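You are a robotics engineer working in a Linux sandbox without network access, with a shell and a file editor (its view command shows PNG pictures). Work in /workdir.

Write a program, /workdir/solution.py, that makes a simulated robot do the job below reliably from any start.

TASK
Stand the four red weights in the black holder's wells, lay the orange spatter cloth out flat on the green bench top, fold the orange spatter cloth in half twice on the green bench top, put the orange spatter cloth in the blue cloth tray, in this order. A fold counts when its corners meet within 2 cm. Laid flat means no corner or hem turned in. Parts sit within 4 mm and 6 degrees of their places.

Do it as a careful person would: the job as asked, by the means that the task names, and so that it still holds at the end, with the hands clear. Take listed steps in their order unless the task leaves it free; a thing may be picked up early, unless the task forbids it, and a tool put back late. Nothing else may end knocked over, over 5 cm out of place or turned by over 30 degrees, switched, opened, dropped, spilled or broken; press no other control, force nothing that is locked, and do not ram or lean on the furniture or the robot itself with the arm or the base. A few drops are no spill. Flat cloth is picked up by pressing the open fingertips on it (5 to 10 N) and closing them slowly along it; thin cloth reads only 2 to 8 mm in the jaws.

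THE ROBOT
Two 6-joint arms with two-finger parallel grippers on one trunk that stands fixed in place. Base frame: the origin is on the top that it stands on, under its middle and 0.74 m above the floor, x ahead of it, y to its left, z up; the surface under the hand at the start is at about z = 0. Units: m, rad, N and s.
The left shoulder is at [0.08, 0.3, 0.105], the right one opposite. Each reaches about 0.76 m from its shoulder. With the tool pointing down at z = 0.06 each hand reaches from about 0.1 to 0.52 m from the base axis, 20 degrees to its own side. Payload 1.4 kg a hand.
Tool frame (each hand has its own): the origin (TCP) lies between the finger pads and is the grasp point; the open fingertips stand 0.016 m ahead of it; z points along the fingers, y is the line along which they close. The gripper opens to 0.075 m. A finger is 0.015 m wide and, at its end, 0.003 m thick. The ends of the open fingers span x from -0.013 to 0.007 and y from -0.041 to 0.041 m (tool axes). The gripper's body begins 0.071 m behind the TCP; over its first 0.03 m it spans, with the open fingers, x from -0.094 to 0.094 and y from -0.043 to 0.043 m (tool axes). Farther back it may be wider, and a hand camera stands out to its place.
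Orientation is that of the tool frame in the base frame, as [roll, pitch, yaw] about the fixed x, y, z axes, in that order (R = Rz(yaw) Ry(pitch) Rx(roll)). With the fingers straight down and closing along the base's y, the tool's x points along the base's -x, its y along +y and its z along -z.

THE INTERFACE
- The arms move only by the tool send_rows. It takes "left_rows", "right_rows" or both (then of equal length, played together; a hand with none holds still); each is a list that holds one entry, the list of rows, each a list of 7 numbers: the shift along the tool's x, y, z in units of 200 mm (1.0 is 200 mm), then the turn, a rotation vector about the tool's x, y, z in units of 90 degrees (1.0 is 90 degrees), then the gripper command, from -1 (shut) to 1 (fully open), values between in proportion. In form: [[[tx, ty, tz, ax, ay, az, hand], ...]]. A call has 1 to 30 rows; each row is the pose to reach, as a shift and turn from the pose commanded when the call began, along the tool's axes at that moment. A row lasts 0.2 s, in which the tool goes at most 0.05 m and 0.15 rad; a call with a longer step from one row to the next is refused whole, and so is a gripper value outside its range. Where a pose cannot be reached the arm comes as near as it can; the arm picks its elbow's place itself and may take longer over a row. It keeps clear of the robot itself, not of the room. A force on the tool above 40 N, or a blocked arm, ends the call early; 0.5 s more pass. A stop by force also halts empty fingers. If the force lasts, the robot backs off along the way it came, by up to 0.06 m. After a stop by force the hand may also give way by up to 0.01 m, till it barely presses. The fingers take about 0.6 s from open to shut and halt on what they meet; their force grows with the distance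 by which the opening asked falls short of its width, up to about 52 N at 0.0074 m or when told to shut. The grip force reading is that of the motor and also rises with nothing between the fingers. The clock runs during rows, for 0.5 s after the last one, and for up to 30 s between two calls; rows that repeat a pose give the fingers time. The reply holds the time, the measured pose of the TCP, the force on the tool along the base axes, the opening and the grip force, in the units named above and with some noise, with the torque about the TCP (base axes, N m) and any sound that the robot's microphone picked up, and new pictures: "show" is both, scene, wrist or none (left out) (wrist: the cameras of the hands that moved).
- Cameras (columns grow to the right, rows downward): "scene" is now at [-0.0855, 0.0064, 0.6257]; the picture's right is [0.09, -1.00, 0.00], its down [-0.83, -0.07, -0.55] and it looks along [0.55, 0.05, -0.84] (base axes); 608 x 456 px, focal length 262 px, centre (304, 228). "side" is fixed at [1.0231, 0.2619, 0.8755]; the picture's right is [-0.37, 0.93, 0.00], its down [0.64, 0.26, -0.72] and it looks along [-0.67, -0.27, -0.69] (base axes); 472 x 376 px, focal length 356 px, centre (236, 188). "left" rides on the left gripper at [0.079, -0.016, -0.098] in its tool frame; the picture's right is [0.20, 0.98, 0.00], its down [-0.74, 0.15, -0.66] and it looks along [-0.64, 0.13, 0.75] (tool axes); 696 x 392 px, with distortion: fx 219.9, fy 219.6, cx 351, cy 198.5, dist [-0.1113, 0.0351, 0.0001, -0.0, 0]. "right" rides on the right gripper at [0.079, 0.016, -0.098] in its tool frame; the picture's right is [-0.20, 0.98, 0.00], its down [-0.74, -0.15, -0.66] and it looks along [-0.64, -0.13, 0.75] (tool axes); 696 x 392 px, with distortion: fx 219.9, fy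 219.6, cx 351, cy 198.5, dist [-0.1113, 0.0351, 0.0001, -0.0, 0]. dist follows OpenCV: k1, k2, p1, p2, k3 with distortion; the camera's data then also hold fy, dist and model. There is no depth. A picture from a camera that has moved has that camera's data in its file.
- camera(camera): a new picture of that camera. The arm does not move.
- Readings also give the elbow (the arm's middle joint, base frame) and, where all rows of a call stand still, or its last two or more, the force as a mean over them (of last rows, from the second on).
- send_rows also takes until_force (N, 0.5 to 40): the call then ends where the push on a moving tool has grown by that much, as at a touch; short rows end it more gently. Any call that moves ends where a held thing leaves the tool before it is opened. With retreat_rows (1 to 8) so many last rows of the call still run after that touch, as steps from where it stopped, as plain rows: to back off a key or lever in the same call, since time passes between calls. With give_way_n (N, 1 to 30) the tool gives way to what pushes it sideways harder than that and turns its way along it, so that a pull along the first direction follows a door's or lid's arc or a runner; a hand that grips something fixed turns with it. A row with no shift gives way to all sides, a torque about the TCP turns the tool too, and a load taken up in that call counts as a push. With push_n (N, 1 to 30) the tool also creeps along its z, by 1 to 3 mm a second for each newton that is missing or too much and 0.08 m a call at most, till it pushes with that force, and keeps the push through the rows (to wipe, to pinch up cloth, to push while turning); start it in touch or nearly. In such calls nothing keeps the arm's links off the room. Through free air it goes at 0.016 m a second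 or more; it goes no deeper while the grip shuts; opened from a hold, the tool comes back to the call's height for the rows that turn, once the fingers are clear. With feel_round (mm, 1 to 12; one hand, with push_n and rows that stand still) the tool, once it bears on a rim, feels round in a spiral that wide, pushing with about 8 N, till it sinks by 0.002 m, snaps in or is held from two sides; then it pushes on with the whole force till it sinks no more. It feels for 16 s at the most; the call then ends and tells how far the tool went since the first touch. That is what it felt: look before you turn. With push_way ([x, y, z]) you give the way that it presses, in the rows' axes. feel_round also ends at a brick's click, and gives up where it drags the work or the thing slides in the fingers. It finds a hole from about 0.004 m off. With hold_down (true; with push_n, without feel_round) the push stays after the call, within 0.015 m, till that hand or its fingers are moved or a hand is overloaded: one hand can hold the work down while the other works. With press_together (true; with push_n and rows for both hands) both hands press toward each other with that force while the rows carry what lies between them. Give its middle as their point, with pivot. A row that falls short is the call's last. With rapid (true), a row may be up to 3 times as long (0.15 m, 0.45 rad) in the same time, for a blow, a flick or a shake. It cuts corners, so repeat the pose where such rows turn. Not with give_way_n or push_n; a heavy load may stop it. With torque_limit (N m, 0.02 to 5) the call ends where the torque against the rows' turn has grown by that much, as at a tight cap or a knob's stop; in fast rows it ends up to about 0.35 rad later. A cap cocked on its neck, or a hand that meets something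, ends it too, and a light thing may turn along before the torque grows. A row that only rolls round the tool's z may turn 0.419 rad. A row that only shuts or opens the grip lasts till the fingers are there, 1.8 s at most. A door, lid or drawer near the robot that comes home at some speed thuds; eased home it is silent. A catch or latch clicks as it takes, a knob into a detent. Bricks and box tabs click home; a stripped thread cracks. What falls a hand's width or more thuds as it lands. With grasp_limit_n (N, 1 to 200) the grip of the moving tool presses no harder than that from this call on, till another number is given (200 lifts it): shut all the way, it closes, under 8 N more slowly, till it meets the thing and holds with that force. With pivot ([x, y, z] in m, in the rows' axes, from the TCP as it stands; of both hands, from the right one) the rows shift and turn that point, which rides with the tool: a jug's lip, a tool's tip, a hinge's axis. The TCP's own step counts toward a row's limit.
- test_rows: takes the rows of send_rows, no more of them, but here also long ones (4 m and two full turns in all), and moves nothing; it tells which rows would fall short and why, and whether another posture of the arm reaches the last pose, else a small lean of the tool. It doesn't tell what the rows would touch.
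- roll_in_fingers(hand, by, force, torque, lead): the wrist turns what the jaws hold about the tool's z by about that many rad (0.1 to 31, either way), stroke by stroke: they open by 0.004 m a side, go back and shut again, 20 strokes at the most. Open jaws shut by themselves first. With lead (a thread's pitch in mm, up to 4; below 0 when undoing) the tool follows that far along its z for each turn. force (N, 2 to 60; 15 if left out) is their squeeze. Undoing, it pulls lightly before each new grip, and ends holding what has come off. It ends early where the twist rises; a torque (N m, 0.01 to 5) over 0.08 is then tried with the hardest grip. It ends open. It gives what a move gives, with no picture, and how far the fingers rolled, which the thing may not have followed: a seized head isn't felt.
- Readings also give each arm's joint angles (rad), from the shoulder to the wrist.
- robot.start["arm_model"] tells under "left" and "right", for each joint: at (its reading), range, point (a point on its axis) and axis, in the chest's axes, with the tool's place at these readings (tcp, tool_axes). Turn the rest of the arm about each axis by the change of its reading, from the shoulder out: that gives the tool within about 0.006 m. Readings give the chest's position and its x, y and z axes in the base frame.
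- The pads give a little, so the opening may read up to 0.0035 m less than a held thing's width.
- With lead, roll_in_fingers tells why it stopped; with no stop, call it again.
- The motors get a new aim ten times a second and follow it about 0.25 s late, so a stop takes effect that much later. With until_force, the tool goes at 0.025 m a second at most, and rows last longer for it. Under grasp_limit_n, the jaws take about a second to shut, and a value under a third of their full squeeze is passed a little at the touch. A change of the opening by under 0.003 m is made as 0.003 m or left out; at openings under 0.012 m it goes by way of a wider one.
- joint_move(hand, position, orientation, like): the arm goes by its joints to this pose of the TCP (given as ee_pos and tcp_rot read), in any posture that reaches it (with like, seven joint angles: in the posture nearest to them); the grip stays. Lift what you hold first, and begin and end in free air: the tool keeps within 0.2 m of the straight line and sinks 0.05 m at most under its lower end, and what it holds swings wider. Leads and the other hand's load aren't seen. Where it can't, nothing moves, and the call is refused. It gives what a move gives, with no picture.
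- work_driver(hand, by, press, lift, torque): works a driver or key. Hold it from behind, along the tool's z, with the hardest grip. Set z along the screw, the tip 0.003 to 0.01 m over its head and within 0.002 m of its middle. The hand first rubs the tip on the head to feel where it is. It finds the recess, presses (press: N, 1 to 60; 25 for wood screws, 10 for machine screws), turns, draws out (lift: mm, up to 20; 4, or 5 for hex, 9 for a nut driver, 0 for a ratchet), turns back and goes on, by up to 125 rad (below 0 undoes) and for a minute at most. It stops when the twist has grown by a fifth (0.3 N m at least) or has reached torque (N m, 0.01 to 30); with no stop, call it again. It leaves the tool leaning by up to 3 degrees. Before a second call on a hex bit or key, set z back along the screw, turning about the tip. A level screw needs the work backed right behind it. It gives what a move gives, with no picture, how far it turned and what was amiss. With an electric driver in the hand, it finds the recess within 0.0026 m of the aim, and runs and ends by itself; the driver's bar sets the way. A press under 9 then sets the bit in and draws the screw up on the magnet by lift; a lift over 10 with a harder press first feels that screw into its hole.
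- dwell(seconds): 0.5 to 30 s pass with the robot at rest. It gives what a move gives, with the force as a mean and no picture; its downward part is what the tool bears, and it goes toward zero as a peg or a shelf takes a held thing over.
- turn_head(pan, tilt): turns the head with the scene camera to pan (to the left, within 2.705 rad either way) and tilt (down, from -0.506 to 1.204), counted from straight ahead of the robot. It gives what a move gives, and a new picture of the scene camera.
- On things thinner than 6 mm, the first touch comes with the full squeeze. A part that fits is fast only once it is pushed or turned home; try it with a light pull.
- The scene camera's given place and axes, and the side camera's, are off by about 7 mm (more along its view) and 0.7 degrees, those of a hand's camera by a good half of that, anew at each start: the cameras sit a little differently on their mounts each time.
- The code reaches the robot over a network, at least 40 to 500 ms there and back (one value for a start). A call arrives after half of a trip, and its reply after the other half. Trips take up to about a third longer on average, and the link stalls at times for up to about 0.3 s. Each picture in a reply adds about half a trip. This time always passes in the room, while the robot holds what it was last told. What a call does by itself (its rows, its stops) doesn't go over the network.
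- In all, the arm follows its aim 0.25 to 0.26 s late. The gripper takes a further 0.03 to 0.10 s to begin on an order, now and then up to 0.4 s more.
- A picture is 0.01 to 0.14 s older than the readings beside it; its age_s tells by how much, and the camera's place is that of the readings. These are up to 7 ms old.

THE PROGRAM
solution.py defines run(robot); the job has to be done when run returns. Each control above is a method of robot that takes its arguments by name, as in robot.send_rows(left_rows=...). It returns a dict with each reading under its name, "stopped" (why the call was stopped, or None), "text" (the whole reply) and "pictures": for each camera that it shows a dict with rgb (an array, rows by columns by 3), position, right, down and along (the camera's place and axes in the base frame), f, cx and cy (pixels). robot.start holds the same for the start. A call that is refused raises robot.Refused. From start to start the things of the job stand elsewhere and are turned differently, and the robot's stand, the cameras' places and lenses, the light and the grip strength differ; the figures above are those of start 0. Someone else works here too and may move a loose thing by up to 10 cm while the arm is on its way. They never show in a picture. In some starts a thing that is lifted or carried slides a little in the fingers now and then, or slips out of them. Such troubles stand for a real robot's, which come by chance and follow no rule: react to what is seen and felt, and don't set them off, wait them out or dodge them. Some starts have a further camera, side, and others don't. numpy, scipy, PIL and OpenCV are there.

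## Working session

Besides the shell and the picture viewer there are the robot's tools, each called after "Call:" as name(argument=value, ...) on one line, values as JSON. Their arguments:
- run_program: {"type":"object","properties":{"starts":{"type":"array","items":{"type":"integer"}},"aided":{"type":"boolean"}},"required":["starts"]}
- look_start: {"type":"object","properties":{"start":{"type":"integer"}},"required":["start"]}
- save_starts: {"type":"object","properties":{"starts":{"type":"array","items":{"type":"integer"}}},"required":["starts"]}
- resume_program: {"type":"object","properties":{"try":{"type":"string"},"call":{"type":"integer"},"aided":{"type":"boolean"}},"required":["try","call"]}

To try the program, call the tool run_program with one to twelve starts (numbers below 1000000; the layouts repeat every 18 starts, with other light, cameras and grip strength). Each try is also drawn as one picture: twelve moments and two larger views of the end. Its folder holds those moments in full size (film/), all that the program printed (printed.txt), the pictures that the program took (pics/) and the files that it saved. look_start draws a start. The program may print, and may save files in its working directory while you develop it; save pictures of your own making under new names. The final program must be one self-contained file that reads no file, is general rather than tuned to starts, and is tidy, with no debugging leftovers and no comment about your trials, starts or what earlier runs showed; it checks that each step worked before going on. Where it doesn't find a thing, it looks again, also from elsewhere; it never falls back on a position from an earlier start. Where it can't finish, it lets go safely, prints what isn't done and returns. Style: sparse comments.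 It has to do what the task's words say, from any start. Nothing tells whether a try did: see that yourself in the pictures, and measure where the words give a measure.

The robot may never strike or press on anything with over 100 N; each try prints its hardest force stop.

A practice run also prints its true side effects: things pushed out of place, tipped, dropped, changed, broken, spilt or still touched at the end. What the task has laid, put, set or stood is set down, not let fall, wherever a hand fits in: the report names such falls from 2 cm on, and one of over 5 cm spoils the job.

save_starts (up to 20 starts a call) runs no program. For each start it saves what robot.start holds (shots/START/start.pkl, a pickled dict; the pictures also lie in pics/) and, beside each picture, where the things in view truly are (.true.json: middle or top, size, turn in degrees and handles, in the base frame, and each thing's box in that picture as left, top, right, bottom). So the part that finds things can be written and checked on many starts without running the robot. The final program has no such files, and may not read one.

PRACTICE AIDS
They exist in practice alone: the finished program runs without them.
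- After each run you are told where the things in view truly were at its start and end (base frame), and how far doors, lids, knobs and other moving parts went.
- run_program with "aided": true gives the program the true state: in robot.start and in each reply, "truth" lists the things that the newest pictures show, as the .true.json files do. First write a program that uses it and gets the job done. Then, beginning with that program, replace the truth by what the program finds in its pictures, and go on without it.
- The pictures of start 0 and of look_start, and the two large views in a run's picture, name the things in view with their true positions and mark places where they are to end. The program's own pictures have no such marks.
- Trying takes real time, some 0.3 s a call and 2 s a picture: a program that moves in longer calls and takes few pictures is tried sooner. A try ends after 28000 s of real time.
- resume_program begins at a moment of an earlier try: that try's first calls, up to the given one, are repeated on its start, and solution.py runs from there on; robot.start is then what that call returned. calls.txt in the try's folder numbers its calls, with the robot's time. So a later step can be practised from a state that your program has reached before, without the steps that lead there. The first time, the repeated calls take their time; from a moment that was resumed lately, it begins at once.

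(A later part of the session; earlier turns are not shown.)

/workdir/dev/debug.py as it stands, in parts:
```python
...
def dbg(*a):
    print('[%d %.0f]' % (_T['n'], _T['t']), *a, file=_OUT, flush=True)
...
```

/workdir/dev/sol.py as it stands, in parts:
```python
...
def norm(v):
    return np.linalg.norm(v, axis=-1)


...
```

Call:
run_program(starts=[187,188,189,190,191,192,193,194,195,196,197,198], aided=true)

```text
start 187: the program ran to its end; ended at 890 s after 305 calls; force stops 0; side effects: none; picture: runs/067_start187/film.png
truly, at the start (base frame, m): red cloth weight middle [0.454, -0.185, 0.023], turned 54.0 degrees; red cloth weight middle [0.527, -0.259, 0.023], turned 67.0 degrees; red cloth weight middle [0.444, -0.403, 0.023], turned 132.0 degrees; red cloth weight middle [0.426, -0.304, 0.023], turned -68.0 degrees; orange spatter cloth middle [0.355, 0.066, 0.023], its own corners [[0.346, -0.069, 0.001], [0.438, 0.031, 0.001], [0.247, 0.183, 0.001], [0.323, -0.029, 0.036]], 18% lying open; green bench top top [0.235, 0.05, 0.0], turned 90.0 degrees; cloth tray top [0.32, 0.396, 0.004], turned 83.0 degrees; blue cloth tray middle [0.32, 0.396, 0.015], turned 83.0 degrees
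truly, at the end (base frame, m): red cloth weight middle [0.346, -0.347, 0.028], turned 29.0 degrees; red cloth weight middle [0.346, -0.274, 0.028], turned 68.0 degrees; red cloth weight middle [0.272, -0.274, 0.028], turned 154.0 degrees; red cloth weight middle [0.272, -0.348, 0.028], turned -80.0 degrees; orange spatter cloth middle [0.37, 0.089, 0.006], its own corners [[0.517, 0.205, 0.001], [0.512, 0.203, 0.003], [0.222, 0.18, 0.004], [0.225, 0.182, 0.001]], 37% lying open; green bench top top [0.235, 0.05, 0.0], turned 90.0 degrees; cloth tray top [0.32, 0.396, 0.004], turned 83.0 degrees; blue cloth tray middle [0.32, 0.396, 0.015], turned 83.0 degrees
Stopped: debug limit. Not done: spread the cloth, fold it twice and put it in the tray.

start 188: the program ran to its end; ended at 914 s after 352 calls; force stops 0; side effects: none; picture: runs/067_start188/film.png
truly, at the start (base frame, m): red cloth weight middle [0.511, -0.265, 0.023], turned -124.0 degrees; red cloth weight middle [0.497, -0.357, 0.023], turned 36.0 degrees; red cloth weight middle [0.529, -0.193, 0.023], turned -121.0 degrees; red cloth weight middle [0.393, -0.461, 0.023], turned 165.0 degrees; orange spatter cloth middle [0.367, 0.081, 0.022], its own corners [[0.417, -0.04, 0.001], [0.457, 0.091, 0.012], [0.239, 0.158, 0.001], [0.388, -0.015, 0.017]], 19% lying open; green bench top top [0.235, 0.05, 0.0], turned 90.0 degrees; cloth tray top [0.377, 0.435, 0.004], turned 60.0 degrees; blue cloth tray middle [0.377, 0.435, 0.015], turned 60.0 degrees
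truly, at the end (base frame, m): red cloth weight middle [0.346, -0.347, 0.028], turned -136.0 degrees; red cloth weight middle [0.272, -0.346, 0.028], turned 32.0 degrees; red cloth weight middle [0.346, -0.273, 0.028], turned -128.0 degrees; red cloth weight middle [0.273, -0.273, 0.028], turned -159.0 degrees; orange spatter cloth middle [0.377, 0.13, 0.007], its own corners [[0.518, 0.236, 0.001], [0.512, 0.236, 0.003], [0.244, 0.231, 0.006], [0.246, 0.23, 0.001]], 34% lying open; green bench top top [0.235, 0.05, 0.0], turned 90.0 degrees; cloth tray top [0.377, 0.435, 0.004], turned 60.0 degrees; blue cloth tray middle [0.377, 0.435, 0.015], turned 60.0 degrees
Stopped: debug limit. Not done: spread the cloth, fold it twice and put it in the tray.

start 189: the program ran to its end; ended at 910 s after 323 calls; force stops 0; side effects: none; picture: runs/067_start189/film.png
truly, at the start (base frame, m): red cloth weight middle [0.427, -0.332, 0.023], turned 91.0 degrees; red cloth weight middle [0.528, -0.212, 0.023], turned 21.0 degrees; red cloth weight middle [0.44, -0.185, 0.023], turned 156.0 degrees; red cloth weight middle [0.398, -0.455, 0.023], turned 24.0 degrees; orange spatter cloth middle [0.334, 0.025, 0.019], its own corners [[0.405, -0.088, 0.001], [0.427, 0.054, 0.001], [0.183, 0.065, 0.001], [0.342, -0.1, 0.001]], 21% lying open; green bench top top [0.235, 0.05, 0.0], turned 90.0 degrees; cloth tray top [0.351, 0.439, 0.004], turned 90.0 degrees; blue cloth tray middle [0.351, 0.439, 0.015], turned 90.0 degrees
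truly, at the end (base frame, m): red cloth weight middle [0.272, -0.346, 0.028], turned 80.0 degrees; red cloth weight middle [0.346, -0.274, 0.028], turned 16.0 degrees; red cloth weight middle [0.346, -0.346, 0.028], turned 135.0 degrees; red cloth weight middle [0.272, -0.273, 0.028], turned 55.0 degrees; orange spatter cloth middle [0.374, 0.061, 0.006], its own corners [[0.519, 0.175, 0.002], [0.23, 0.145, 0.006], [0.223, 0.145, 0.005], [0.518, 0.176, 0.001]], 37% lying open; green bench top top [0.235, 0.05, 0.0], turned 90.0 degrees; cloth tray top [0.351, 0.439, 0.004], turned 90.0 degrees; blue cloth tray middle [0.351, 0.439, 0.015], turned 90.0 degrees
Stopped: debug limit. Not done: spread the cloth, fold it twice and put it in the tray.

start 190: the program ran to its end; ended at 889 s after 331 calls; force stops 0; side effects: none; picture: runs/067_start190/film.png
truly, at the start (base frame, m): red cloth weight middle [0.502, -0.299, 0.023], turned 123.0 degrees; red cloth weight middle [0.449, -0.419, 0.023], turned -149.0 degrees; red cloth weight middle [0.462, -0.21, 0.023], turned -128.0 degrees; red cloth weight middle [0.575, -0.273, 0.023], turned -104.0 degrees; orange spatter cloth middle [0.287, 0.043, 0.025], its own corners [[0.295, -0.074, 0.001], [0.37, 0.043, 0.002], [0.18, 0.154, 0.001], [0.255, -0.074, 0.001]], 18% lying open; green bench top top [0.235, 0.05, 0.0], turned 90.0 degrees; cloth tray top [0.293, 0.488, 0.004], turned 77.0 degrees; blue cloth tray middle [0.293, 0.488, 0.015], turned 77.0 degrees
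truly, at the end (base frame, m): red cloth weight middle [0.346, -0.346, 0.028], turned 114.0 degrees; red cloth weight middle [0.272, -0.347, 0.028], turned -145.0 degrees; red cloth weight middle [0.272, -0.274, 0.028], turned -133.0 degrees; red cloth weight middle [0.346, -0.274, 0.028], turned -99.0 degrees; orange spatter cloth middle [0.365, 0.096, 0.002], its own corners [[0.544, 0.237, 0.002], [0.535, 0.238, 0.003], [0.146, 0.155, 0.006], [0.151, 0.156, 0.001]], 50% lying open; green bench top top [0.235, 0.05, 0.0], turned 90.0 degrees; cloth tray top [0.293, 0.488, 0.004], turned 77.0 degrees; blue cloth tray middle [0.293, 0.488, 0.015], turned 77.0 degrees
Stopped: debug limit. Not done: spread the cloth, fold it twice and put it in the tray.

start 191: the program ran to its end; ended at 999 s after 357 calls; force stops 0; side effects: none; picture: runs/067_start191/film.png
truly, at the start (base frame, m): red cloth weight middle [0.453, -0.339, 0.023], turned -57.0 degrees; red cloth weight middle [0.444, -0.246, 0.023], turned 156.0 degrees; red cloth weight middle [0.274, -0.233, 0.023], turned 61.0 degrees; red cloth weight middle [0.4, -0.439, 0.023], turned -140.0 degrees; orange spatter cloth middle [0.299, -0.006, 0.021], its own corners [[0.337, -0.127, 0.001], [0.397, 0.0, 0.003], [0.154, 0.066, 0.001], [0.306, -0.109, 0.003]], 20% lying open; green bench top top [0.185, 0.0, 0.0], turned 90.0 degrees; cloth tray top [0.357, 0.269, 0.004], turned 93.0 degrees; blue cloth tray middle [0.357, 0.269, 0.015], turned 93.0 degrees
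truly, at the end (base frame, m): red cloth weight middle [0.296, -0.397, 0.028], turned -73.0 degrees; red cloth weight middle [0.296, -0.323, 0.028], turned 143.0 degrees; red cloth weight middle [0.223, -0.396, 0.028], turned 14.0 degrees; red cloth weight middle [0.223, -0.324, 0.028], turned -156.0 degrees; orange spatter cloth middle [0.428, -0.081, -0.007], its own corners [[0.204, -0.263, 0.001], [0.293, 0.125, 0.014], [0.589, 0.085, -0.106], [0.55, -0.282, -0.063]], 74% lying open; green bench top top [0.185, 0.0, 0.0], turned 90.0 degrees; cloth tray top [0.357, 0.269, 0.004], turned 93.0 degrees; blue cloth tray middle [0.357, 0.269, 0.015], turned 93.0 degrees
Stopped: debug limit. Not done: spread the cloth, fold it twice and put it in the tray.

start 192: the program ran to its end; ended at 603 s after 243 calls; force stops 0; side effects: none; picture: runs/067_start192/film.png
truly, at the start (base frame, m): red cloth weight middle [0.287, -0.183, 0.023], turned -47.0 degrees; red cloth weight middle [0.46, -0.298, 0.023], turned -112.0 degrees; red cloth weight middle [0.432, -0.422, 0.023], turned 33.0 degrees; red cloth weight middle [0.525, -0.345, 0.023], turned 94.0 degrees; orange spatter cloth middle [0.381, -0.002, 0.025], its own corners [[0.43, -0.107, 0.001], [0.451, 0.032, 0.002], [0.224, 0.051, 0.004], [0.426, -0.097, 0.007]], 18% lying open; green bench top top [0.235, 0.05, 0.0], turned 90.0 degrees; cloth tray top [0.334, 0.397, 0.004], turned 115.0 degrees; blue cloth tray middle [0.334, 0.397, 0.015], turned 115.0 degrees
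truly, at the end (base frame, m): red cloth weight middle [0.267, -0.114, 0.017], turned 107.0 degrees; red cloth weight middle [0.272, -0.274, 0.028], turned -105.0 degrees; red cloth weight middle [0.272, -0.346, 0.028], turned 37.0 degrees; red cloth weight middle [0.346, -0.347, 0.028], turned 90.0 degrees; orange spatter cloth middle [0.381, -0.002, 0.025], its own corners [[0.43, -0.107, 0.001], [0.451, 0.032, 0.002], [0.224, 0.051, 0.004], [0.426, -0.097, 0.007]], 18% lying open; green bench top top [0.235, 0.05, 0.0], turned 90.0 degrees; cloth tray top [0.334, 0.397, 0.004], turned 115.0 degrees; blue cloth tray middle [0.334, 0.397, 0.015], turned 115.0 degrees
Stopped: not all weights stand in the wells. Not done: stand the weights in the wells; spread the cloth, fold it twice and put it in the tray.

start 193: the program ran to its end; ended at 898 s after 311 calls; force stops 0; side effects: none; picture: runs/067_start193/film.png
truly, at the start (base frame, m): red cloth weight middle [0.546, -0.262, 0.023], turned 164.0 degrees; red cloth weight middle [0.485, -0.189, 0.023], turned -125.0 degrees; red cloth weight middle [0.457, -0.266, 0.023], turned 106.0 degrees; red cloth weight middle [0.454, -0.354, 0.023], turned -33.0 degrees; orange spatter cloth middle [0.283, -0.015, 0.021], its own corners [[0.364, -0.114, 0.001], [0.364, 0.035, 0.001], [0.157, 0.004, 0.001], [0.294, -0.061, 0.008]], 19% lying open; green bench top top [0.235, 0.05, 0.0], turned 90.0 degrees; cloth tray top [0.295, 0.495, 0.004], turned 109.0 degrees; blue cloth tray middle [0.295, 0.495, 0.015], turned 109.0 degrees
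truly, at the end (base frame, m): red cloth weight middle [0.346, -0.274, 0.028], turned 166.0 degrees; red cloth weight middle [0.346, -0.346, 0.028], turned -148.0 degrees; red cloth weight middle [0.273, -0.274, 0.028], turned 109.0 degrees; red cloth weight middle [0.273, -0.347, 0.028], turned -37.0 degrees; orange spatter cloth middle [0.367, 0.104, 0.002], its own corners [[0.559, 0.231, 0.004], [0.555, 0.23, 0.001], [0.154, 0.178, 0.001], [0.158, 0.178, 0.005]], 50% lying open; green bench top top [0.235, 0.05, 0.0], turned 90.0 degrees; cloth tray top [0.295, 0.495, 0.004], turned 109.0 degrees; blue cloth tray middle [0.295, 0.495, 0.015], turned 109.0 degrees
Stopped: debug limit. Not done: spread the cloth, fold it twice and put it in the tray.

start 194: the program ran to its end; ended at 896 s after 322 calls; force stops 0; side effects: none; picture: runs/067_start194/film.png
truly, at the start (base frame, m): red cloth weight middle [0.466, -0.497, 0.023], turned 104.0 degrees; red cloth weight middle [0.528, -0.299, 0.023], turned -54.0 degrees; red cloth weight middle [0.432, -0.321, 0.023], turned -13.0 degrees; red cloth weight middle [0.485, -0.419, 0.023], turned -151.0 degrees; orange spatter cloth middle [0.367, -0.03, 0.025], its own corners [[0.417, -0.158, 0.001], [0.452, -0.02, 0.001], [0.21, 0.03, 0.003], [0.397, -0.139, 0.027]], 17% lying open; green bench top top [0.235, -0.05, 0.0], turned 90.0 degrees; cloth tray top [0.33, 0.337, 0.004], turned 67.0 degrees; blue cloth tray middle [0.33, 0.337, 0.015], turned 67.0 degrees
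truly, at the end (base frame, m): red cloth weight middle [0.346, -0.446, 0.028], turned 103.0 degrees; red cloth weight middle [0.346, -0.373, 0.028], turned -68.0 degrees; red cloth weight middle [0.272, -0.446, 0.028], turned -44.0 degrees; red cloth weight middle [0.272, -0.373, 0.028], turned -154.0 degrees; orange spatter cloth middle [0.363, -0.069, 0.003], its own corners [[0.154, -0.125, 0.001], [0.153, -0.122, 0.002], [0.518, -0.22, 0.002], [0.524, -0.218, 0.001]], 49% lying open; green bench top top [0.235, -0.05, 0.0], turned 90.0 degrees; cloth tray top [0.33, 0.337, 0.004], turned 67.0 degrees; blue cloth tray middle [0.33, 0.337, 0.015], turned 67.0 degrees
Stopped: debug limit. Not done: spread the cloth, fold it twice and put it in the tray.

start 195: the program ran to its end; ended at 939 s after 319 calls; force stops 0; side effects: none; picture: runs/067_start195/film.png
truly, at the start (base frame, m): red cloth weight middle [0.441, -0.266, 0.023], turned -155.0 degrees; red cloth weight middle [0.557, -0.183, 0.023], turned 34.0 degrees; red cloth weight middle [0.463, -0.453, 0.023], turned 104.0 degrees; red cloth weight middle [0.436, -0.368, 0.023], turned -31.0 degrees; orange spatter cloth middle [0.318, 0.074, 0.021], its own corners [[0.357, -0.051, 0.001], [0.414, 0.077, 0.001], [0.195, 0.167, 0.001], [0.338, -0.028, 0.017]], 22% lying open; green bench top top [0.235, 0.05, 0.0], turned 90.0 degrees; cloth tray top [0.36, 0.459, 0.004], turned 76.0 degrees; blue cloth tray middle [0.36, 0.459, 0.015], turned 76.0 degrees
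truly, at the end (base frame, m): red cloth weight middle [0.274, -0.274, 0.028], turned -153.0 degrees; red cloth weight middle [0.346, -0.273, 0.028], turned 29.0 degrees; red cloth weight middle [0.346, -0.347, 0.028], turned 116.0 degrees; red cloth weight middle [0.274, -0.347, 0.028], turned -34.0 degrees; orange spatter cloth middle [0.371, 0.079, 0.007], its own corners [[0.504, 0.201, 0.001], [0.495, 0.199, 0.004], [0.217, 0.173, 0.002], [0.22, 0.174, 0.001]], 38% lying open; green bench top top [0.235, 0.05, 0.0], turned 90.0 degrees; cloth tray top [0.36, 0.459, 0.004], turned 76.0 degrees; blue cloth tray middle [0.36, 0.459, 0.015], turned 76.0 degrees
Stopped: debug limit. Not done: spread the cloth, fold it twice and put it in the tray.

start 196: the program ran to its end; ended at 917 s after 320 calls; force stops 0; side effects: none; picture: runs/067_start196/film.png
truly, at the start (base frame, m): red cloth weight middle [0.436, -0.221, 0.023], turned 67.0 degrees; red cloth weight middle [0.447, -0.362, 0.023], turned 47.0 degrees; red cloth weight middle [0.516, -0.195, 0.023], turned -90.0 degrees; red cloth weight middle [0.505, -0.441, 0.023], turned 49.0 degrees; orange spatter cloth middle [0.265, 0.1, 0.022], its own corners [[0.245, -0.031, 0.001], [0.344, 0.072, 0.002], [0.155, 0.233, 0.001], [0.251, -0.006, 0.033]], 19% lying open; green bench top top [0.235, 0.05, 0.0], turned 90.0 degrees; cloth tray top [0.318, 0.458, 0.004], turned 92.0 degrees; blue cloth tray middle [0.318, 0.458, 0.015], turned 92.0 degrees
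truly, at the end (base frame, m): red cloth weight middle [0.273, -0.272, 0.028], turned 63.0 degrees; red cloth weight middle [0.272, -0.346, 0.028], turned 44.0 degrees; red cloth weight middle [0.346, -0.346, 0.028], turned -111.0 degrees; red cloth weight middle [0.346, -0.273, 0.028], turned 72.0 degrees; orange spatter cloth middle [0.481, -0.016, -0.008], its own corners [[0.275, -0.215, 0.008], [0.6, -0.191, -0.078], [0.631, 0.121, -0.123], [0.332, 0.177, 0.001]], 72% lying open; green bench top top [0.235, 0.05, 0.0], turned 90.0 degrees; cloth tray top [0.318, 0.458, 0.004], turned 92.0 degrees; blue cloth tray middle [0.318, 0.458, 0.015], turned 92.0 degrees
Stopped: debug limit. Not done: spread the cloth, fold it twice and put it in the tray.

start 197: the program ran to its end; ended at 926 s after 336 calls; force stops 0; side effects: none; picture: runs/067_start197/film.png
truly, at the start (base frame, m): red cloth weight middle [0.535, -0.324, 0.023], turned 81.0 degrees; red cloth weight middle [0.429, -0.316, 0.023], turned -57.0 degrees; red cloth weight middle [0.459, -0.435, 0.023], turned 133.0 degrees; red cloth weight middle [0.426, -0.184, 0.023], turned 166.0 degrees; orange spatter cloth middle [0.232, 0.015, 0.022], its own corners [[0.307, -0.09, 0.001], [0.321, 0.053, 0.001], [0.069, 0.04, 0.001], [0.281, -0.084, 0.011]], 20% lying open; green bench top top [0.235, 0.05, 0.0], turned 90.0 degrees; cloth tray top [0.389, 0.381, 0.004], turned 62.0 degrees; blue cloth tray middle [0.389, 0.381, 0.015], turned 62.0 degrees
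truly, at the end (base frame, m): red cloth weight middle [0.346, -0.347, 0.028], turned 75.0 degrees; red cloth weight middle [0.273, -0.274, 0.028], turned -47.0 degrees; red cloth weight middle [0.346, -0.274, 0.028], turned 157.0 degrees; red cloth weight middle [0.272, -0.346, 0.028], turned 126.0 degrees; orange spatter cloth middle [0.424, -0.014, 0.002], its own corners [[0.519, 0.193, 0.004], [0.506, 0.177, 0.004], [0.525, -0.219, 0.001], [0.52, -0.218, 0.004]], 50% lying open; green bench top top [0.235, 0.05, 0.0], turned 90.0 degrees; cloth tray top [0.381, 0.384, 0.004], turned 60.0 degrees; blue cloth tray middle [0.381, 0.384, 0.015], turned 60.0 degrees
Stopped: debug limit. Not done: spread the cloth, fold it twice and put it in the tray.

start 198: the program ran to its end; ended at 899 s after 325 calls; force stops 0; side effects: none; picture: runs/067_start198/film.png
truly, at the start (base frame, m): red cloth weight middle [0.548, -0.45, 0.023], turned 55.0 degrees; red cloth weight middle [0.45, -0.443, 0.023], turned -7.0 degrees; red cloth weight middle [0.445, -0.352, 0.023], turned 62.0 degrees; red cloth weight middle [0.568, -0.256, 0.023], turned -40.0 degrees; orange spatter cloth middle [0.322, -0.056, 0.022], its own corners [[0.328, -0.189, 0.001], [0.403, -0.066, 0.002], [0.209, 0.06, 0.001], [0.334, -0.161, 0.05]], 19% lying open; green bench top top [0.235, 0.0, 0.0], turned 90.0 degrees; cloth tray top [0.287, 0.364, 0.004], turned 91.0 degrees; blue cloth tray middle [0.287, 0.364, 0.015], turned 91.0 degrees
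truly, at the end (base frame, m): red cloth weight middle [0.346, -0.396, 0.028], turned 54.0 degrees; red cloth weight middle [0.272, -0.396, 0.028], turned -10.0 degrees; red cloth weight middle [0.272, -0.323, 0.028], turned 67.0 degrees; red cloth weight middle [0.346, -0.324, 0.028], turned -50.0 degrees; orange spatter cloth middle [0.375, -0.085, 0.009], its own corners [[0.261, -0.226, 0.001], [0.513, -0.15, 0.003], [0.533, -0.163, 0.001], [0.228, -0.166, 0.001]], 37% lying open; green bench top top [0.235, 0.0, 0.0], turned 90.0 degrees; cloth tray top [0.287, 0.364, 0.004], turned 91.0 degrees; blue cloth tray middle [0.287, 0.364, 0.015], turned 91.0 degrees
Stopped: debug limit. Not done: spread the cloth, fold it twice and put it in the tray.
```

```bash
cd /workdir/dev; for d in ../runs/067*; do echo -n "$(basename $d) "; tail -1 $d/dbg.txt; done; cat > t_exp.py <<'E'
import sys,re,glob,ast
import numpy as np
I=lambda x:np.round(1000*np.array(x)).astype(int).tolist()
rows=[]
for d in sorted(glob.glob('/workdir/runs/'+sys.argv[1])):
    k=0
    for l in open(d+'/dbg.txt'):
        m=re.match(r'\[(\d+) (\d+)\]\s+(.*)',l)
        if not m: continue
        n,t,s=m.groups()
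        P=lambda:np.array(ast.literal_eval(s[s.index('[['):s.index(']]')+2]))
        if s.startswith('VARIANT'): V=s.split()[1]; k+=1; W=[]; ms=[]; ev=''
        elif s.startswith('true before'): C0=P()
        elif s.startswith('MISSES') and k: ms=re.findall(r'\[(-?[\d.]+),',s)
        elif s.startswith('STOPPED') and k: ev+='S'
        elif s.startswith('true shut'): C1=P()
        elif s.startswith('WIDTHS'): 
            W.append(I(10*np.array(ast.literal_eval(s[7:]))))
            if len(W)==2:
                near=np.argsort(C0[:,0])[:2]; far=np.argsort(C0[:,0])[2:]
                near=near[np.argsort(-C0[near,2])]; far=far[np.argsort(-C0[far,2])]; o=np.r_[near,far]
                u=C0[far,:2].mean(0)-C0[near,:2].mean(0); u/=np.linalg.norm(u); sg=np.array([1,1,-1,-1])
                g1=sg*((C1[o,:2]-C0[o,:2])@u); g2=sg*((C2[o,:2]-C0[o,:2])@u)
                rows.append((V,d[-3:],k,n,'shut',I(g1),'tent',I(g2),'lag',I([g2[0]-g2[1],g2[2]-g2[3]]),'asym',I(g2[:2].mean()-g2[2:].mean()),W,ms,ev))
        elif s.startswith('true tent'): C2=P()
for r in sorted(rows): print(*r)
E
python3 t_exp.py '067*'
```

```text
067_start187 [305 890] real 4287
067_start188 [352 914] real 4488
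067_start189 [323 910] real 4873
067_start190 [331 889] real 4074
067_start191 [357 998] real 5844
067_start192 [243 603] real 1011
067_start193 [311 898] real 4438
067_start194 [322 896] real 4435
067_start195 [319 939] real 4481
067_start196 [320 917] real 5208
067_start197 [336 926] real 4713
067_start198 [325 899] real 4439
g37 187 1 211 shut [32, 31, 44, 44] tent [65, 64, 64, 64] lag [1, 0] asym 1 [[61, 67], [53, 63]] ['3.7', '-0.7'] 
g37 187 4 300 shut [29, 28, 29, 30] tent [59, 59, 56, 58] lag [0, -2] asym 2 [[70, 38], [40, 36]] ['0.9', '-0.0'] 
g37 188 1 195 shut [32, 29, 30, 30] tent [65, 62, 55, 55] lag [3, 0] asym 8 [[39, 36], [39, 36]] ['-0.5', '0.1'] 
g37 188 4 286 shut [31, 31, 34, 34] tent [65, 64, 53, 54] lag [1, -1] asym 11 [[39, 39], [39, 39]] ['-1.8', '-0.2'] 
g37 189 2 287 shut [31, 31, 22, 22] tent [55, 54, 55, 55] lag [1, 0] asym 0 [[43, 50], [40, 46]] ['3.5', '-1.6'] 
g37 190 3 220 shut [30, 30, 25, 26] tent [62, 63, 49, 49] lag [-1, -1] asym 13 [[53, 37], [39, 35]] ['0.2', '-0.1'] 
g37 190 6 318 shut [28, 28, 26, 26] tent [61, 62, 54, 54] lag [-1, 0] asym 7 [[46, 35], [44, 35]] ['1.4', '0.4'] 
g37 193 2 266 shut [29, 30, 33, 33] tent [62, 58, 56, 56] lag [4, 0] asym 4 [[34, 69], [34, 35]] ['-0.8', '-0.8'] 
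g37 194 3 253 shut [23, 23, 28, 29] tent [49, 49, 55, 55] lag [0, 0] asym -6 [[65, 73], [35, 70]] ['-1.2', '0.5'] 
g37 195 3 314 shut [26, 26, 31, 33] tent [60, 61, 56, 58] lag [-1, -2] asym 3 [[90, 36], [36, 35]] ['-0.1', '1.9'] 
g37 198 1 235 shut [46, 41, 29, 25] tent [65, 60, 55, 51] lag [5, 4] asym 9 [[34, 46], [34, 46]] ['-1.4', '-0.2'] 
g37 198 4 320 shut [51, 40, 25, 24] tent [79, 68, 55, 55] lag [12, 1] asym 19 [[68, 76], [34, 76]] ['0.3', '-0.3'] 
g44 187 2 244 shut [33, 35, 42, 39] tent [54, 56, 64, 60] lag [-2, 4] asym -7 [[87, 61], [82, 34]] ['-1.1', '1.6'] 
g44 188 2 226 shut [44, 45, 43, 44] tent [81, 81, 68, 69] lag [0, -1] asym 13 [[39, 39], [39, 36]] ['-0.1', '0.8'] 
g44 188 5 315 shut [42, 43, 35, 34] tent [83, 84, 58, 56] lag [-1, 2] asym 27 [[73, 88], [44, 47]] ['0.3', '-0.4'] 
g44 189 3 318 shut [35, 36, 29, 30] tent [60, 62, 55, 55] lag [-2, 0] asym 6 [[92, 86], [89, 76]] ['0.6', '0.4'] 
g44 190 1 151 shut [32, 32, 41, 38] tent [56, 57, 67, 63] lag [-1, 4] asym -8 [[85, 37], [76, 37]] ['0.5', '0.7'] 
g44 190 4 251 shut [35, 33, 38, 35] tent [59, 56, 63, 60] lag [3, 3] asym -4 [[76, 76], [39, 35]] ['-0.7', '1.1'] 
g44 193 3 298 shut [35, 38, 44, 43] tent [67, 69, 68, 69] lag [-2, -1] asym 0 [[46, 34], [45, 34]] ['0.5', '2.0'] 
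g44 194 1 198 shut [35, 33, 34, 34] tent [70, 62, 56, 55] lag [8, 1] asym 11 [[67, 81], [57, 43]] ['-0.6', '-0.7'] 
g44 194 4 280 shut [36, 37, 41, 41] tent [51, 53, 67, 65] lag [-2, 2] asym -14 [[38, 46], [38, 46]] ['-0.5', '-0.4'] 
g44 195 1 252 shut [29, 29, 45, 38] tent [65, 65, 74, 64] lag [0, 10] asym -4 [[73, 36], [35, 36]] ['-0.9'] 
g44 198 2 264 shut [36, 42, 24, 24] tent [56, 62, 49, 49] lag [-6, 0] asym 10 [[34, 42], [30, 42]] ['0.5', '-0.8'] 
g53 187 3 275 shut [50, 50, 44, 46] tent [79, 79, 69, 71] lag [0, -2] asym 9 [[74, 120], [40, 114]] ['-0.3', '1.1'] 
g53 188 3 258 shut [49, 48, 48, 48] tent [84, 84, 73, 73] lag [0, 0] asym 11 [[94, 62], [34, 60]] ['0.5', '-1.2'] 
g53 188 6 347 shut [45, 45, 44, 42] tent [78, 78, 62, 60] lag [0, 2] asym 17 [[94, 47], [81, 44]] ['-1.1', '3.1'] 
g53 189 1 258 shut [54, 46, 38, 37] tent [73, 65, 72, 72] lag [8, 0] asym -3 [[106, 86], [96, 79]] ['-4.3', '1.3'] 
g53 190 2 182 shut [51, 51, 39, 36] tent [85, 84, 61, 58] lag [1, 3] asym 25 [[39, 87], [39, 69]] ['0.2', '0.5'] 
g53 190 5 283 shut [46, 48, 39, 40] tent [73, 74, 66, 66] lag [-1, 0] asym 8 [[106, 85], [103, 80]] ['1.1', '1.8'] 
g53 193 1 238 shut [51, 49, 50, 49] tent [84, 82, 73, 72] lag [2, 1] asym 11 [[39, 76], [39, 70]] ['-0.7', '1.9'] 
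g53 194 2 226 shut [45, 50, 47, 49] tent [65, 71, 75, 76] lag [-6, -1] asym -7 [[62, 73], [32, 62]] ['-0.3', '0.8'] 
g53 194 5 309 shut [43, 46, 54, 50] tent [65, 68, 77, 74] lag [-3, 2] asym -9 [[76, 81], [32, 73]] ['1.4', '0.3'] 
g53 195 2 283 shut [45, 45, 38, 38] tent [78, 79, 65, 64] lag [-1, 1] asym 14 [[41, 57], [41, 38]] ['0.6', '1.2'] 
g53 198 3 293 shut [40, 40, 35, 36] tent [63, 62, 67, 67] lag [1, 0] asym -5 [[34, 42], [34, 42]] ['1.3', '1.3'] 
```

```bash
cd /workdir/dev; python3 sum.py '067*' | cut -c1-900; grep -v "fit" ../runs/067_start192/dbg.txt | cut -c1-170 | head -90
```

```text
== 67_start187
52/140s d117/172 w268/326 f55 a20 tip end 0.50 apex 0.41 LAY [262-352] [240-324]
103/286s d383/300 w402/334 f67 a67 back [242-332] slide
107/305s d418/404 w410/409 f67 a97 DIAG R 0.50 apex 0.39 LAY [264-276]
142/397s d308/331 w406/396 f27 a78 back [264-280] slide
146/416s d416/413 w414/412 f47 a98 HEM 0.36 LAY [262-266]
162/464s d327/333 w408/415 f7 a82 back [260-266] slide
166/482s d419/413 w412/411 f8 a101 fold
188/536s d213/214 w418/419 f6 a52 (5 6) turn_strip slide
193/561s d418/417 w207/209 f4 a51 (5 5) turn_strip fold
215/619s d323/292 w209/209 f8 a38 (4 5) slide slide
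223/653s d419/412 w209/209 f4 a51 (4 5) turn_strip fold
248/720s d309/296 w209/210 f6 a37 (5 8) slide slide
256/754s d418/413 w208/208 f4 a51 (6 8) turn_strip fold
279/810s d286/264 w208/208 f4 a34 (5 7) slide slide
287/845s d420/411 w209/208 f4 a51 (5 7) turn_strip fold
304/887s d321/295 w209/209 f5 a38 (5 6)
== 67_start188
53/135s d152/164 w283/303 f72 a19 tip end 0.50 apex 0.37 LAY [266-316] [242-296]
104/274s d361/268 w392/412 f32 a75 back [248-302] slide
108/291s d414/409 w407/402 f33 a97 HEM 0.36 LAY [262-270]
124/329s d336/316 w405/413 f36 a79 back [262-274] slide
128/346s d414/410 w409/406 f33 a99 HEM 0.36 LAY [256-274]
144/385s d340/309 w407/414 f6 a80 back [258-278] slide
148/402s d415/413 w412/406 f6 a100 fold
172/454s d210/209 w418/417 f6 a51 (4 8) turn_strip slide
178/479s d416/414 w206/208 f4 a50 (5 8) turn_strip fold
199/518s d326/294 w208/211 f6 a37 (5 6) slide slide
207/551s d415/410 w208/208 f4 a50 (5 6) turn_strip fold
230/592s d309/267 w208/208 f10 a35 (4 6) slide slide
238/626s d414/410 w209/207 f6 a50 (4 6) turn_strip fold
262/686s d305/268 w208/208 f9 a35 (4 7) slide slide
270/720s d413/410 w208/207 f4 a50 (4 7) turn_strip fold
290/758s d322/294 w208/209 f5 a37 (3 6) slide slide
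298/791s d413/409 w207/208 f4 a50 (3 7) turn_strip fold
319/834s d317/272 w208/210 f10 a36 (4 6) slide !out of reach! slide
327/867s d411/408 w207/209 f4 a50 (5 7) turn_strip fold
351/912s d287/271 w209/210 f8 a34 (5 6)
== 67_start189
55/146s d202/148 w263/294 f61 a22 tip end 0.50 apex 0.36 LAY [278-1000] [258-398] [238-376] !the cloth has not opened!
117/330s d256/310 w167/127 f72 a21 (47 88) tip end 0.44 end 0.49 apex 0.31 LAY [274-310] [256-294]
189/532s d282/345 w393/350 f17 a70 back [260-298] slide
193/550s d412/404 w411/398 f55 a94 HEM 0.35 LAY [256-260]
209/598s d337/329 w407/410 f6 a82 back [258-262] slide
213/616s d420/406 w414/403 f9 a101 fold
233/665s d214/212 w415/416 f7 a52 (4 4) turn_strip slide
238/689s d418/413 w207/207 f6 a51 (4 4) turn_strip fold
262/745s d300/282 w208/209 f4 a36 (3 8) slide slide
269/778s d418/414 w207/207 f6 a51 (2 7) turn_strip fold
291/826s d307/307 w210/207 f9 a38 (3 8) slide slide
298/859s d417/415 w208/208 f6 a51 (2 9) turn_strip fold
322/908s d310/301 w208/207 f7 a38 (2 7)
== 67_start190
53/133s d194/113 w257/247 f36 a17 tip end 0.50 apex 0.36 LAY [258-298]
101/251s d342/281 w393/415 f9 a75 back [264-298] slide
105/268s d413/413 w406/411 f6 a100 fold
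129/322s d208/210 w417/418 f5 a51 (5 8) turn_strip slide
134/346s d412/413 w207/207 f5 a50 (4 8) turn_strip fold
155/384s d305/306 w210/209 f7 a37 (8 8) slide slide
163/416s d413/416 w207/207 f5 a50 (7 7) turn_strip fold
186/459s d306/286 w207/208 f5 a36 (6 11) slide slide !left hand out of reach, approached as far as the arm can!
196/492s d366/357 w207/205 f7 a44 (6 11) slide slide
203/523s d413/417 w207/206 f7 a50 (7 9) turn_strip fold
224/564s d311/306 w208/207 f7 a37 (7 10) slide slide
232/597s d416/414 w208/207 f6 a50 (7 9) turn_strip fold
255/642s d316/302 w208/207 f5 a38 (6 11) slide slide
263/674s d417/407 w207/208 f6 a50 (7 10) turn_strip fold
287/738s d300/266 w207/207 f11 a35 (6 10) slide !out of reach! slide
295/771s d416/390 w207/208 f11 a49 (6 9) slide !out of reach! slide
303/802s d412/411 w207/207 f6 a50 (6 9) turn_strip fold
322/854s d310/299 w208/207 f5 a37 (7 9) slide !out of reach! slide
330/887s d415/405 w207/207 f6 a50 (7 9)
== 67_start191
54/143s d156/151 w286/290 f38 a20 tip end 0.50 apex 0.38 LAY [336-378] [330-352] [322-344] !the cloth has not opened!
114/321s d168/175 w365/276 f89 a24 (71 74) tip !row 3 (left hand): the held thing left the tool; the ! end 0.44 end 0.50 apex 0.36 LAY [256-286] [242-284]
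187/521s d264/309 w358/304 f11 a55 back [244-284] !out of reach! slide
191/542s d426/414 w370/307 f10 a83 tip end 0.50 apex !right hand out of reach, approached as far as the arm can!
223/630s d412/341 w151/133 f69 a22 tip end !row 3 (right hand): the held thing left the tool; the! 0.50 apex !right hand out of reach, approached as far as the arm can! !the cloth is not in the fingers! !right hand out of reach, approached as far as the arm can! !the cloth is not in the fingers! !right hand out of reach, approached as far as the arm can! !the cloth is not in the fingers! !right hand out of reach, approached as far as the arm can! !the cloth is not in the fingers! !the third corner could not be taken!
308/870s d199/247 w248/236 f73 a19 tip end 0.50 apex 0.35 LAY [206-254]
356/996s d342/265 w370/399 f17 a72
== 67_start192
== 67_start193
56/153s d293/261 w140/173 f78 a19 tip end 0.50 apex 0.34 LAY [286-384] [258-384]
112/310s d333/345 w331/277 f7 a61 back [264-276] slide
116/329s d413/422 w354/311 f34 a78 DIAG R 0.50 apex !the cloth is not in the fingers! !the cloth is not in the fingers! !row 5 (left hand): the held thing left the tool; the ! 0.38 LAY [284-296]
179/511s d298/311 w389/398 f18 a71 back [284-298] slide
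183/530s d411/411 w414/409 f7 a101 fold
207/588s d212/212 w418/418 f5 a51 (4 6) turn_strip slide !left hand out of reach, approached as far as the arm can! !right hand out of reach, approached as far as the arm can! !left hand out of reach, approached as far as the arm can!
217/619s d416/418 w206/208 f4 a51 (4 5) turn_strip fold
242/678s d290/263 w206/208 f5 a34 (4 5) slide slide
250/713s d414/413 w208/208 f4 a51 (4 5) turn_strip fold
270/764s d319/303 w207/209 f5 a38 (4 8) slide slide
277/797s d414/414 w208/208 f5 a50 (4 8) turn_strip fold
302/860s d312/279 w208/207 f7 a36 (5 6) slide slide
310/895s d416/412 w209/208 f6 a50 (5 6)
== 67_start194
55/136s d140/130 w269/282 f50 a18 tip !row 2 (left hand): the held thing left the tool; the ! end 0.50 apex !row 3 (right hand): the held thing left the tool; the! 0.38 LAY [260-282]
105/262s d338/310 w360/363 f11 a70 back [260-276] slide
109/281s d415/416 w388/362 f11 a90 DIAG R 0.50 apex 0.40 LAY [250-274]
145/369s d305/351 w408/411 f7 a80 back [254-278] slide
149/388s d413/406 w411/406 f7 a99 fold
173/441s d210/208 w414/419 f5 a51 (2 3) turn_strip slide
179/465s d416/411 w206/207 f5 a50 (3 3) turn_strip fold
202/525s d305/298 w206/208 f6 a37 (4 10) slide slide
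209/557s d416/413 w209/208 f5 a51 (4 9) turn_strip fold
230/610s d280/290 w208/208 f5 a35 (2 5) slide slide
238/643s d408/408 w207/207 f5 a50 (3 4) turn_strip fold
257/696s d310/319 w209/208 f10 a38 (3 4) slide slide
265/729s d409/409 w208/208 f4 a50 (3 4) turn_strip fold
284/769s d297/320 w209/208 f16 a37 (2 4) slide slide
292/802s d400/412 w208/208 f5 a49 (3 3) turn_strip fold
313/860s d266/299 w210/207 f8 a35 (3 7) slide slide
321/894s d382/415 w209/208 f11 a48 (3 6)
== 67_start195
71/195s d175/191 w339/252 f60 a24 tip end 0.50 apex 0.40 LAY [276-340] !left hand out of reach, approached as far as the arm can!
129/373s d294/290 w168/181 f38 a28 tip !row 2 (left hand): the held thing left the tool; the ! end 0.49 apex 0.39 LAY [286-332] [278-326]
185/531s d319/225 w413/397 f31 a64 back [296-346] slide
189/552s d414/406 w412/393 f33 a97 HEM 0.36 LAY [250-264]
205/594s d351/330 w409/412 f5 a83 back [250-264] slide
209/612s d416/417 w413/400 f7 a100 fold
229/663s d210/212 w417/417 f5 a51 (2 4) turn_strip slide
234/688s d416/414 w209/209 f4 a51 (2 4) turn_strip fold
256/748s d320/294 w210/210 f7 a37 (2 13) slide slide
263/782s d418/413 w209/209 f5 a50 (2 12) turn_strip fold
287/839s d314/278 w208/208 f10 a36 (3 12) slide slide
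295/874s d415/412 w209/208 f4 a50 (2 12) turn_strip fold
318/936s d327/288 w209/209 f11 a37 (3 10)
== 67_start196
56/151s d145/136 w275/304 f42 a20 tip end 0.42 end !row 2 (left hand): the held thing left the tool; the ! 0.46 end 0.50 apex !the cloth is not in the fingers! !the cloth is not in the fingers! !the cloth is not in the fingers! 0.35 LAY [346-1000] [320-1000] [302-556] !the cloth has not opened!
189/538s d217/221 w266/255 f110 a21 tip !row 3 (left hand): the held thing left the tool; the ! end 0.51 apex 0.38 LAY [288-342] [266-322]
246/688s d339/261 w376/337 f13 a63 back [266-320] slide
250/707s d410/405 w417/409 f75 a92 HEM 0.38 LAY !the cloth is not in the fingers!
268/775s d229/269 w249/259 f96 a24 tip end 0.51 apex 0.35 LAY [298-322] [272-306]
319/914s d328/281 w359/417 f10 a71
== 67_start197
58/152s d275/306 w168/120 f36 a20 tip end 0.49 apex 0.35 LAY [280-1000] [260-1000] [246-368] !the cloth has not opened!
117/331s d348/264 w220/161 f84 a26 tip end 0.45 end 0.46 end !the cloth is not in the fingers! 0.50 apex 0.41 LAY [264-296]
217/587s d341/276 w406/410 f9 a75 back [266-304] slide
221/606s d411/411 w410/406 f11 a100 fold HEM 0.38 LAY [250-252]
239/653s d340/340 w405/410 f10 a83 back [252-256] slide
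243/670s d412/415 w407/404 f12 a100 fold HEM 0.36 LAY [256-262]
261/719s d328/335 w406/415 f11 a81 back [258-264] slide
265/736s d412/414 w412/402 f10 a100 fold tip end 0.50 apex 0.38 LAY [264-278]
311/857s d334/307 w406/411 f11 a79 back [266-278] slide
315/876s d413/409 w411/408 f10 a100 fold
335/923s d208/208 w415/419 f7 a51 (6 21)
== 67_start198
60/156s d145/115 w337/271 f38 a19 tip end 0.49 apex 0.36 LAY [294-382] [272-366] [238-340]
116/305s d375/314 w362/362 f83 a59 back [246-348] slide
120/324s d407/407 w413/399 f103 a87 tip end 0.50 apex !the cloth is not in the fingers! !the cloth is not in the fingers! 0.38 LAY [276-290]
187/500s d298/319 w406/413 f5 a76 back [278-294] slide
191/519s d415/414 w414/407 f6 a100 fold
215/573s d209/210 w417/416 f5 a51 (4 24) turn_strip slide
220/597s d417/416 w207/208 f6 a51 (4 24) turn_strip fold
239/646s d310/319 w208/208 f5 a38 (4 27) slide slide
247/679s d415/415 w207/207 f5 a50 (4 26) turn_strip fold
268/730s d308/308 w208/207 f9 a37 (4 24) slide slide
276/764s d412/417 w207/206 f6 a50 (2 25) turn_strip fold
297/814s d286/278 w208/207 f5 a34 (3 23) slide slide
305/848s d416/414 w207/206 f7 a51 (3 24) turn_strip fold
324/897s d313/288 w205/236 f25 a38 (24 68)
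[9 23] CAL holder [ 0.3098 -0.3114  0.003 ] tray [0.3341 0.3963 0.4281] edge 0.59 [('left', [-1.0, -0.1, 0.0, -0.5, -2.9, 2.4]), ('right', [0.1, -0.7, 0.4, 3.0, 1.4, -1.0
[11 28] > fetch [[ 0.2832 -0.1813] [[ 0.5221 -0.3446] [ 0.4578 -0.2974] [ 0.4294 -0.4219] [ 0.2832 -0.1813]]] 
[15 41] STOPPED stopped in row 8 (right hand): the held thing left the tool; the commanded pose is now the measured one
[15 41] !! Stopped stopped in row 8 (right hand): the held thing left the tool; the commanded pose is now the measured one
[15 41] RECOVER stopped in row 8 (right hand): the held thing left the tool; the commanded pose is now the measured one
[19 49] > fetch [[ 0.274  -0.2786] [[ 0.5221 -0.3445] [ 0.4578 -0.2974] [ 0.4294 -0.422 ] [ 0.274  -0.2786]]] 
[20 54] > check [view 3] 
[20 54] < check False
[20 54] > pull_out [[ 0.2738 -0.2754] [ 0.2704 -0.2741  0.0272] [ 0.0833 -0.9489 -0.3043] 0] 
[23 61] > set_aside [] 
[28 75] > fetch [[ 0.2548 -0.1975] [[ 0.5221 -0.3445] [ 0.4578 -0.2972] [ 0.4294 -0.422 ] [ 0.2548 -0.1975]]] 
[33 90] STOPPED stopped in row 4 (right hand): the held thing left the tool; the commanded pose is now the measured one
[33 90] !! Stopped stopped in row 4 (right hand): the held thing left the tool; the commanded pose is now the measured one
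[34 91] RECOVER stopped in row 4 (right hand): the held thing left the tool; the commanded pose is now the measured one
[38 98] > fetch [[ 0.4578 -0.2977] [[ 0.5221 -0.3446] [ 0.4578 -0.2977] [ 0.4294 -0.4215] [ 0.2548 -0.1975]]] 
[42 111] > seat [3] 
[46 121] > check [view 3] 
[46 121] < check True
[48 125] > fetch [[ 0.4294 -0.4219] [[ 0.5221 -0.3448] [ 0.4294 -0.4219] [ 0.2677 -0.2714] [ 0.2548 -0.1975]]] 
[53 138] > seat [0] 
[57 148] > check [view 0] 
[57 148] < check True
[59 151] > fetch [[ 0.5221 -0.3445] [[ 0.5221 -0.3445] [ 0.2677 -0.3445] [ 0.2677 -0.2714] [ 0.2548 -0.1973]]] 
[63 163] > seat [1] 
[67 172] > check [view 1] 
[67 172] < check True
[69 176] > fetch [[ 0.2548 -0.1975] [[ 0.3436 -0.3457] [ 0.2677 -0.3445] [ 0.2677 -0.2719] [ 0.2548 -0.1975]]] 
[74 190] STOPPED stopped in row 4 (right hand): the held thing left the tool; the commanded pose is now the measured one
[74 190] !! Stopped stopped in row 4 (right hand): the held thing left the tool; the commanded pose is now the measured one
[75 192] RECOVER stopped in row 4 (right hand): the held thing left the tool; the commanded pose is now the measured one
[79 199] > fetch [[ 0.2548 -0.1966] [[ 0.3436 -0.3457] [ 0.2678 -0.3445] [ 0.2677 -0.2719] [ 0.2548 -0.1966]]] 
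[83 209] > set_aside [] 
[88 222] > fetch [[ 0.3229 -0.1587] [[ 0.3436 -0.3457] [ 0.3229 -0.1587] [ 0.2677 -0.3446] [ 0.2677 -0.2716]]] 
[93 236] STOPPED stopped in row 4 (right hand): the held thing left the tool; the commanded pose is now the measured one
[93 236] !! Stopped stopped in row 4 (right hand): the held thing left the tool; the commanded pose is now the measured one
[94 237] RECOVER stopped in row 4 (right hand): the held thing left the tool; the commanded pose is now the measured one
[98 245] > fetch [[ 0.3229 -0.1579] [[ 0.3436 -0.3456] [ 0.3229 -0.1579] [ 0.2678 -0.3444] [ 0.2677 -0.2719]]] 
[103 258] STOPPED stopped in row 4 (right hand): the held thing left the tool; the commanded pose is now the measured one
[103 258] !! Stopped stopped in row 4 (right hand): the held thing left the tool; the commanded pose is now the measured one
[104 259] RECOVER stopped in row 4 (right hand): the held thing left the tool; the commanded pose is now the measured one
[108 267] > fetch [[ 0.3229 -0.1563] [[ 0.3436 -0.3457] [ 0.3229 -0.1563] [ 0.2678 -0.3446] [ 0.2677 -0.2719]]] 
[112 278] > set_aside [] 
[117 290] > fetch [[ 0.2641 -0.087 ] [[ 0.3436 -0.3457] [ 0.2677 -0.3445] [ 0.2677 -0.2719] [ 0.2641 -0.087 ]]] 
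[122 304] STOPPED stopped in row 4 (right hand): the held thing left the tool; the commanded pose is now the measured one
[122 304] !! Stopped stopped in row 4 (right hand): the held thing left the tool; the commanded pose is now the measured one
[123 306] RECOVER stopped in row 4 (right hand): the held thing left the tool; the commanded pose is now the measured one
[127 314] > fetch [[ 0.261 -0.086] [[ 0.3436 -0.3456] [ 0.2678 -0.3445] [ 0.2677 -0.2719] [ 0.261 -0.086]]] 
[132 327] STOPPED stopped in row 4 (right hand): the held thing left the tool; the commanded pose is now the measured one
[132 327] !! Stopped stopped in row 4 (right hand): the held thing left the tool; the commanded pose is now the measured one
[133 328] RECOVER stopped in row 4 (right hand): the held thing left the tool; the commanded pose is now the measured one
[137 336] > fetch [[ 0.261  -0.0846] [[ 0.3436 -0.3456] [ 0.2678 -0.3444] [ 0.2677 -0.2719] [ 0.261  -0.0846]]] 
[141 347] > set_aside [] 
[142 349] STOPPED stopped in row 8 (right hand): the held thing left the tool; the commanded pose is now the measured one
[142 349] !! Stopped stopped in row 8 (right hand): the held thing left the tool; the commanded pose is now the measured one
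[142 349] RECOVER stopped in row 8 (right hand): the held thing left the tool; the commanded pose is now the measured one
[146 359] > fetch [[ 0.2305 -0.0418] [[ 0.3436 -0.3457] [ 0.2678 -0.3445] [ 0.2677 -0.2719] [ 0.2305 -0.0418]]] 
[151 373] STOPPED stopped in row 4 (right hand): the held thing left the tool; the commanded pose is now the measured one
[151 373] !! Stopped stopped in row 4 (right hand): the held thing left the tool; the commanded pose is now the measured one
[152 374] RECOVER stopped in row 4 (right hand): the held thing left the tool; the commanded pose is now the measured one
[156 384] > fetch [[ 0.2305 -0.0394] [[ 0.3436 -0.3457] [ 0.2678 -0.3445] [ 0.2677 -0.2719] [ 0.2305 -0.0394]]] 
[161 398] STOPPED stopped in row 4 (right hand): the held thing left the tool; the commanded pose is now the measured one
[161 398] !! Stopped stopped in row 4 (right hand): the held thing left the tool; the commanded pose is now the measured one
[162 399] RECOVER stopped in row 4 (right hand): the held thing left the tool; the commanded pose is now the measured one
[166 408] > fetch [[ 0.229  -0.0391] [[ 0.3436 -0.3457] [ 0.2678 -0.3446] [ 0.2677 -0.2719] [ 0.229  -0.0391]]] 
[170 419] > set_aside [] 
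[175 432] > fetch [[ 0.2188 -0.132 ] [[ 0.3436 -0.3456] [ 0.2677 -0.3446] [ 0.2677 -0.2716] [ 0.2188 -0.132 ]]] 
[180 446] STOPPED stopped in row 4 (right hand): the held thing left the tool; the commanded pose is now the measured one
[180 446] !! Stopped stopped in row 4 (right hand): the held thing left the tool; the commanded pose is now the measured one
[181 448] RECOVER stopped in row 4 (right hand): the held thing left the tool; the commanded pose is now the measured one
[185 456] > fetch [[ 0.2188 -0.132 ] [[ 0.3436 -0.3458] [ 0.2678 -0.3445] [ 0.2677 -0.2714] [ 0.2188 -0.132 ]]] 
[190 470] STOPPED stopped in row 4 (right hand): the held thing left the tool; the commanded pose is now the measured one
[190 470] !! Stopped stopped in row 4 (right hand): the held thing left the tool; the commanded pose is now the measured one
[191 471] RECOVER stopped in row 4 (right hand): the held thing left the tool; the commanded pose is now the measured one
[195 479] > fetch [[ 0.2188 -0.132 ] [[ 0.3436 -0.3457] [ 0.2678 -0.3445] [ 0.2677 -0.2719] [ 0.2188 -0.132 ]]] 
[199 490] > set_aside [] 
[204 503] > fetch [[ 0.2187 -0.0519] [[ 0.3436 -0.3456] [ 0.2677 -0.2716] [ 0.2677 -0.3445] [ 0.2187 -0.0519]]] 
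[209 518] STOPPED stopped in row 4 (right hand): the held thing left the tool; the commanded pose is now the measured one
[209 518] !! Stopped stopped in row 4 (right hand): the held thing left the tool; the commanded pose is now the measured one
[210 520] RECOVER stopped in row 4 (right hand): the held thing left the tool; the commanded pose is now the measured one
[214 528] > fetch [[ 0.2187 -0.0503] [[ 0.3436 -0.3457] [ 0.2677 -0.2713] [ 0.2678 -0.3445] [ 0.2187 -0.0503]]] 
[219 543] STOPPED stopped in row 4 (right hand): the held thing left the tool; the commanded pose is now the measured one
[219 543] !! Stopped stopped in row 4 (right hand): the held thing left the tool; the commanded pose is now the measured one
[220 545] RECOVER stopped in row 4 (right hand): the held thing left the tool; the commanded pose is now the measured one
[224 554] > fetch [[ 0.2158 -0.0497] [[ 0.3436 -0.3458] [ 0.2678 -0.3444] [ 0.2677 -0.2719] [ 0.2158 -0.0497]]] 
[228 565] > set_aside [] 
[233 578] > fetch [[ 0.2831 -0.1098] [[ 0.3436 -0.3457] [ 0.2831 -0.1098] [ 0.2677 -0.3444] [ 0.2677 -0.2719]]] 
[238 592] STOPPED stopped in row 4 (right hand): the held thing left the tool; the commanded pose is now the measured one
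[238 592] !! Stopped stopped in row 4 (right hand): the held thing left the tool; the commanded pose is now the measured one
[239 593] RECOVER stopped in row 4 (right hand): the held thing left the tool; the commanded pose is now the measured one
[240 595] > set_down [] 
```

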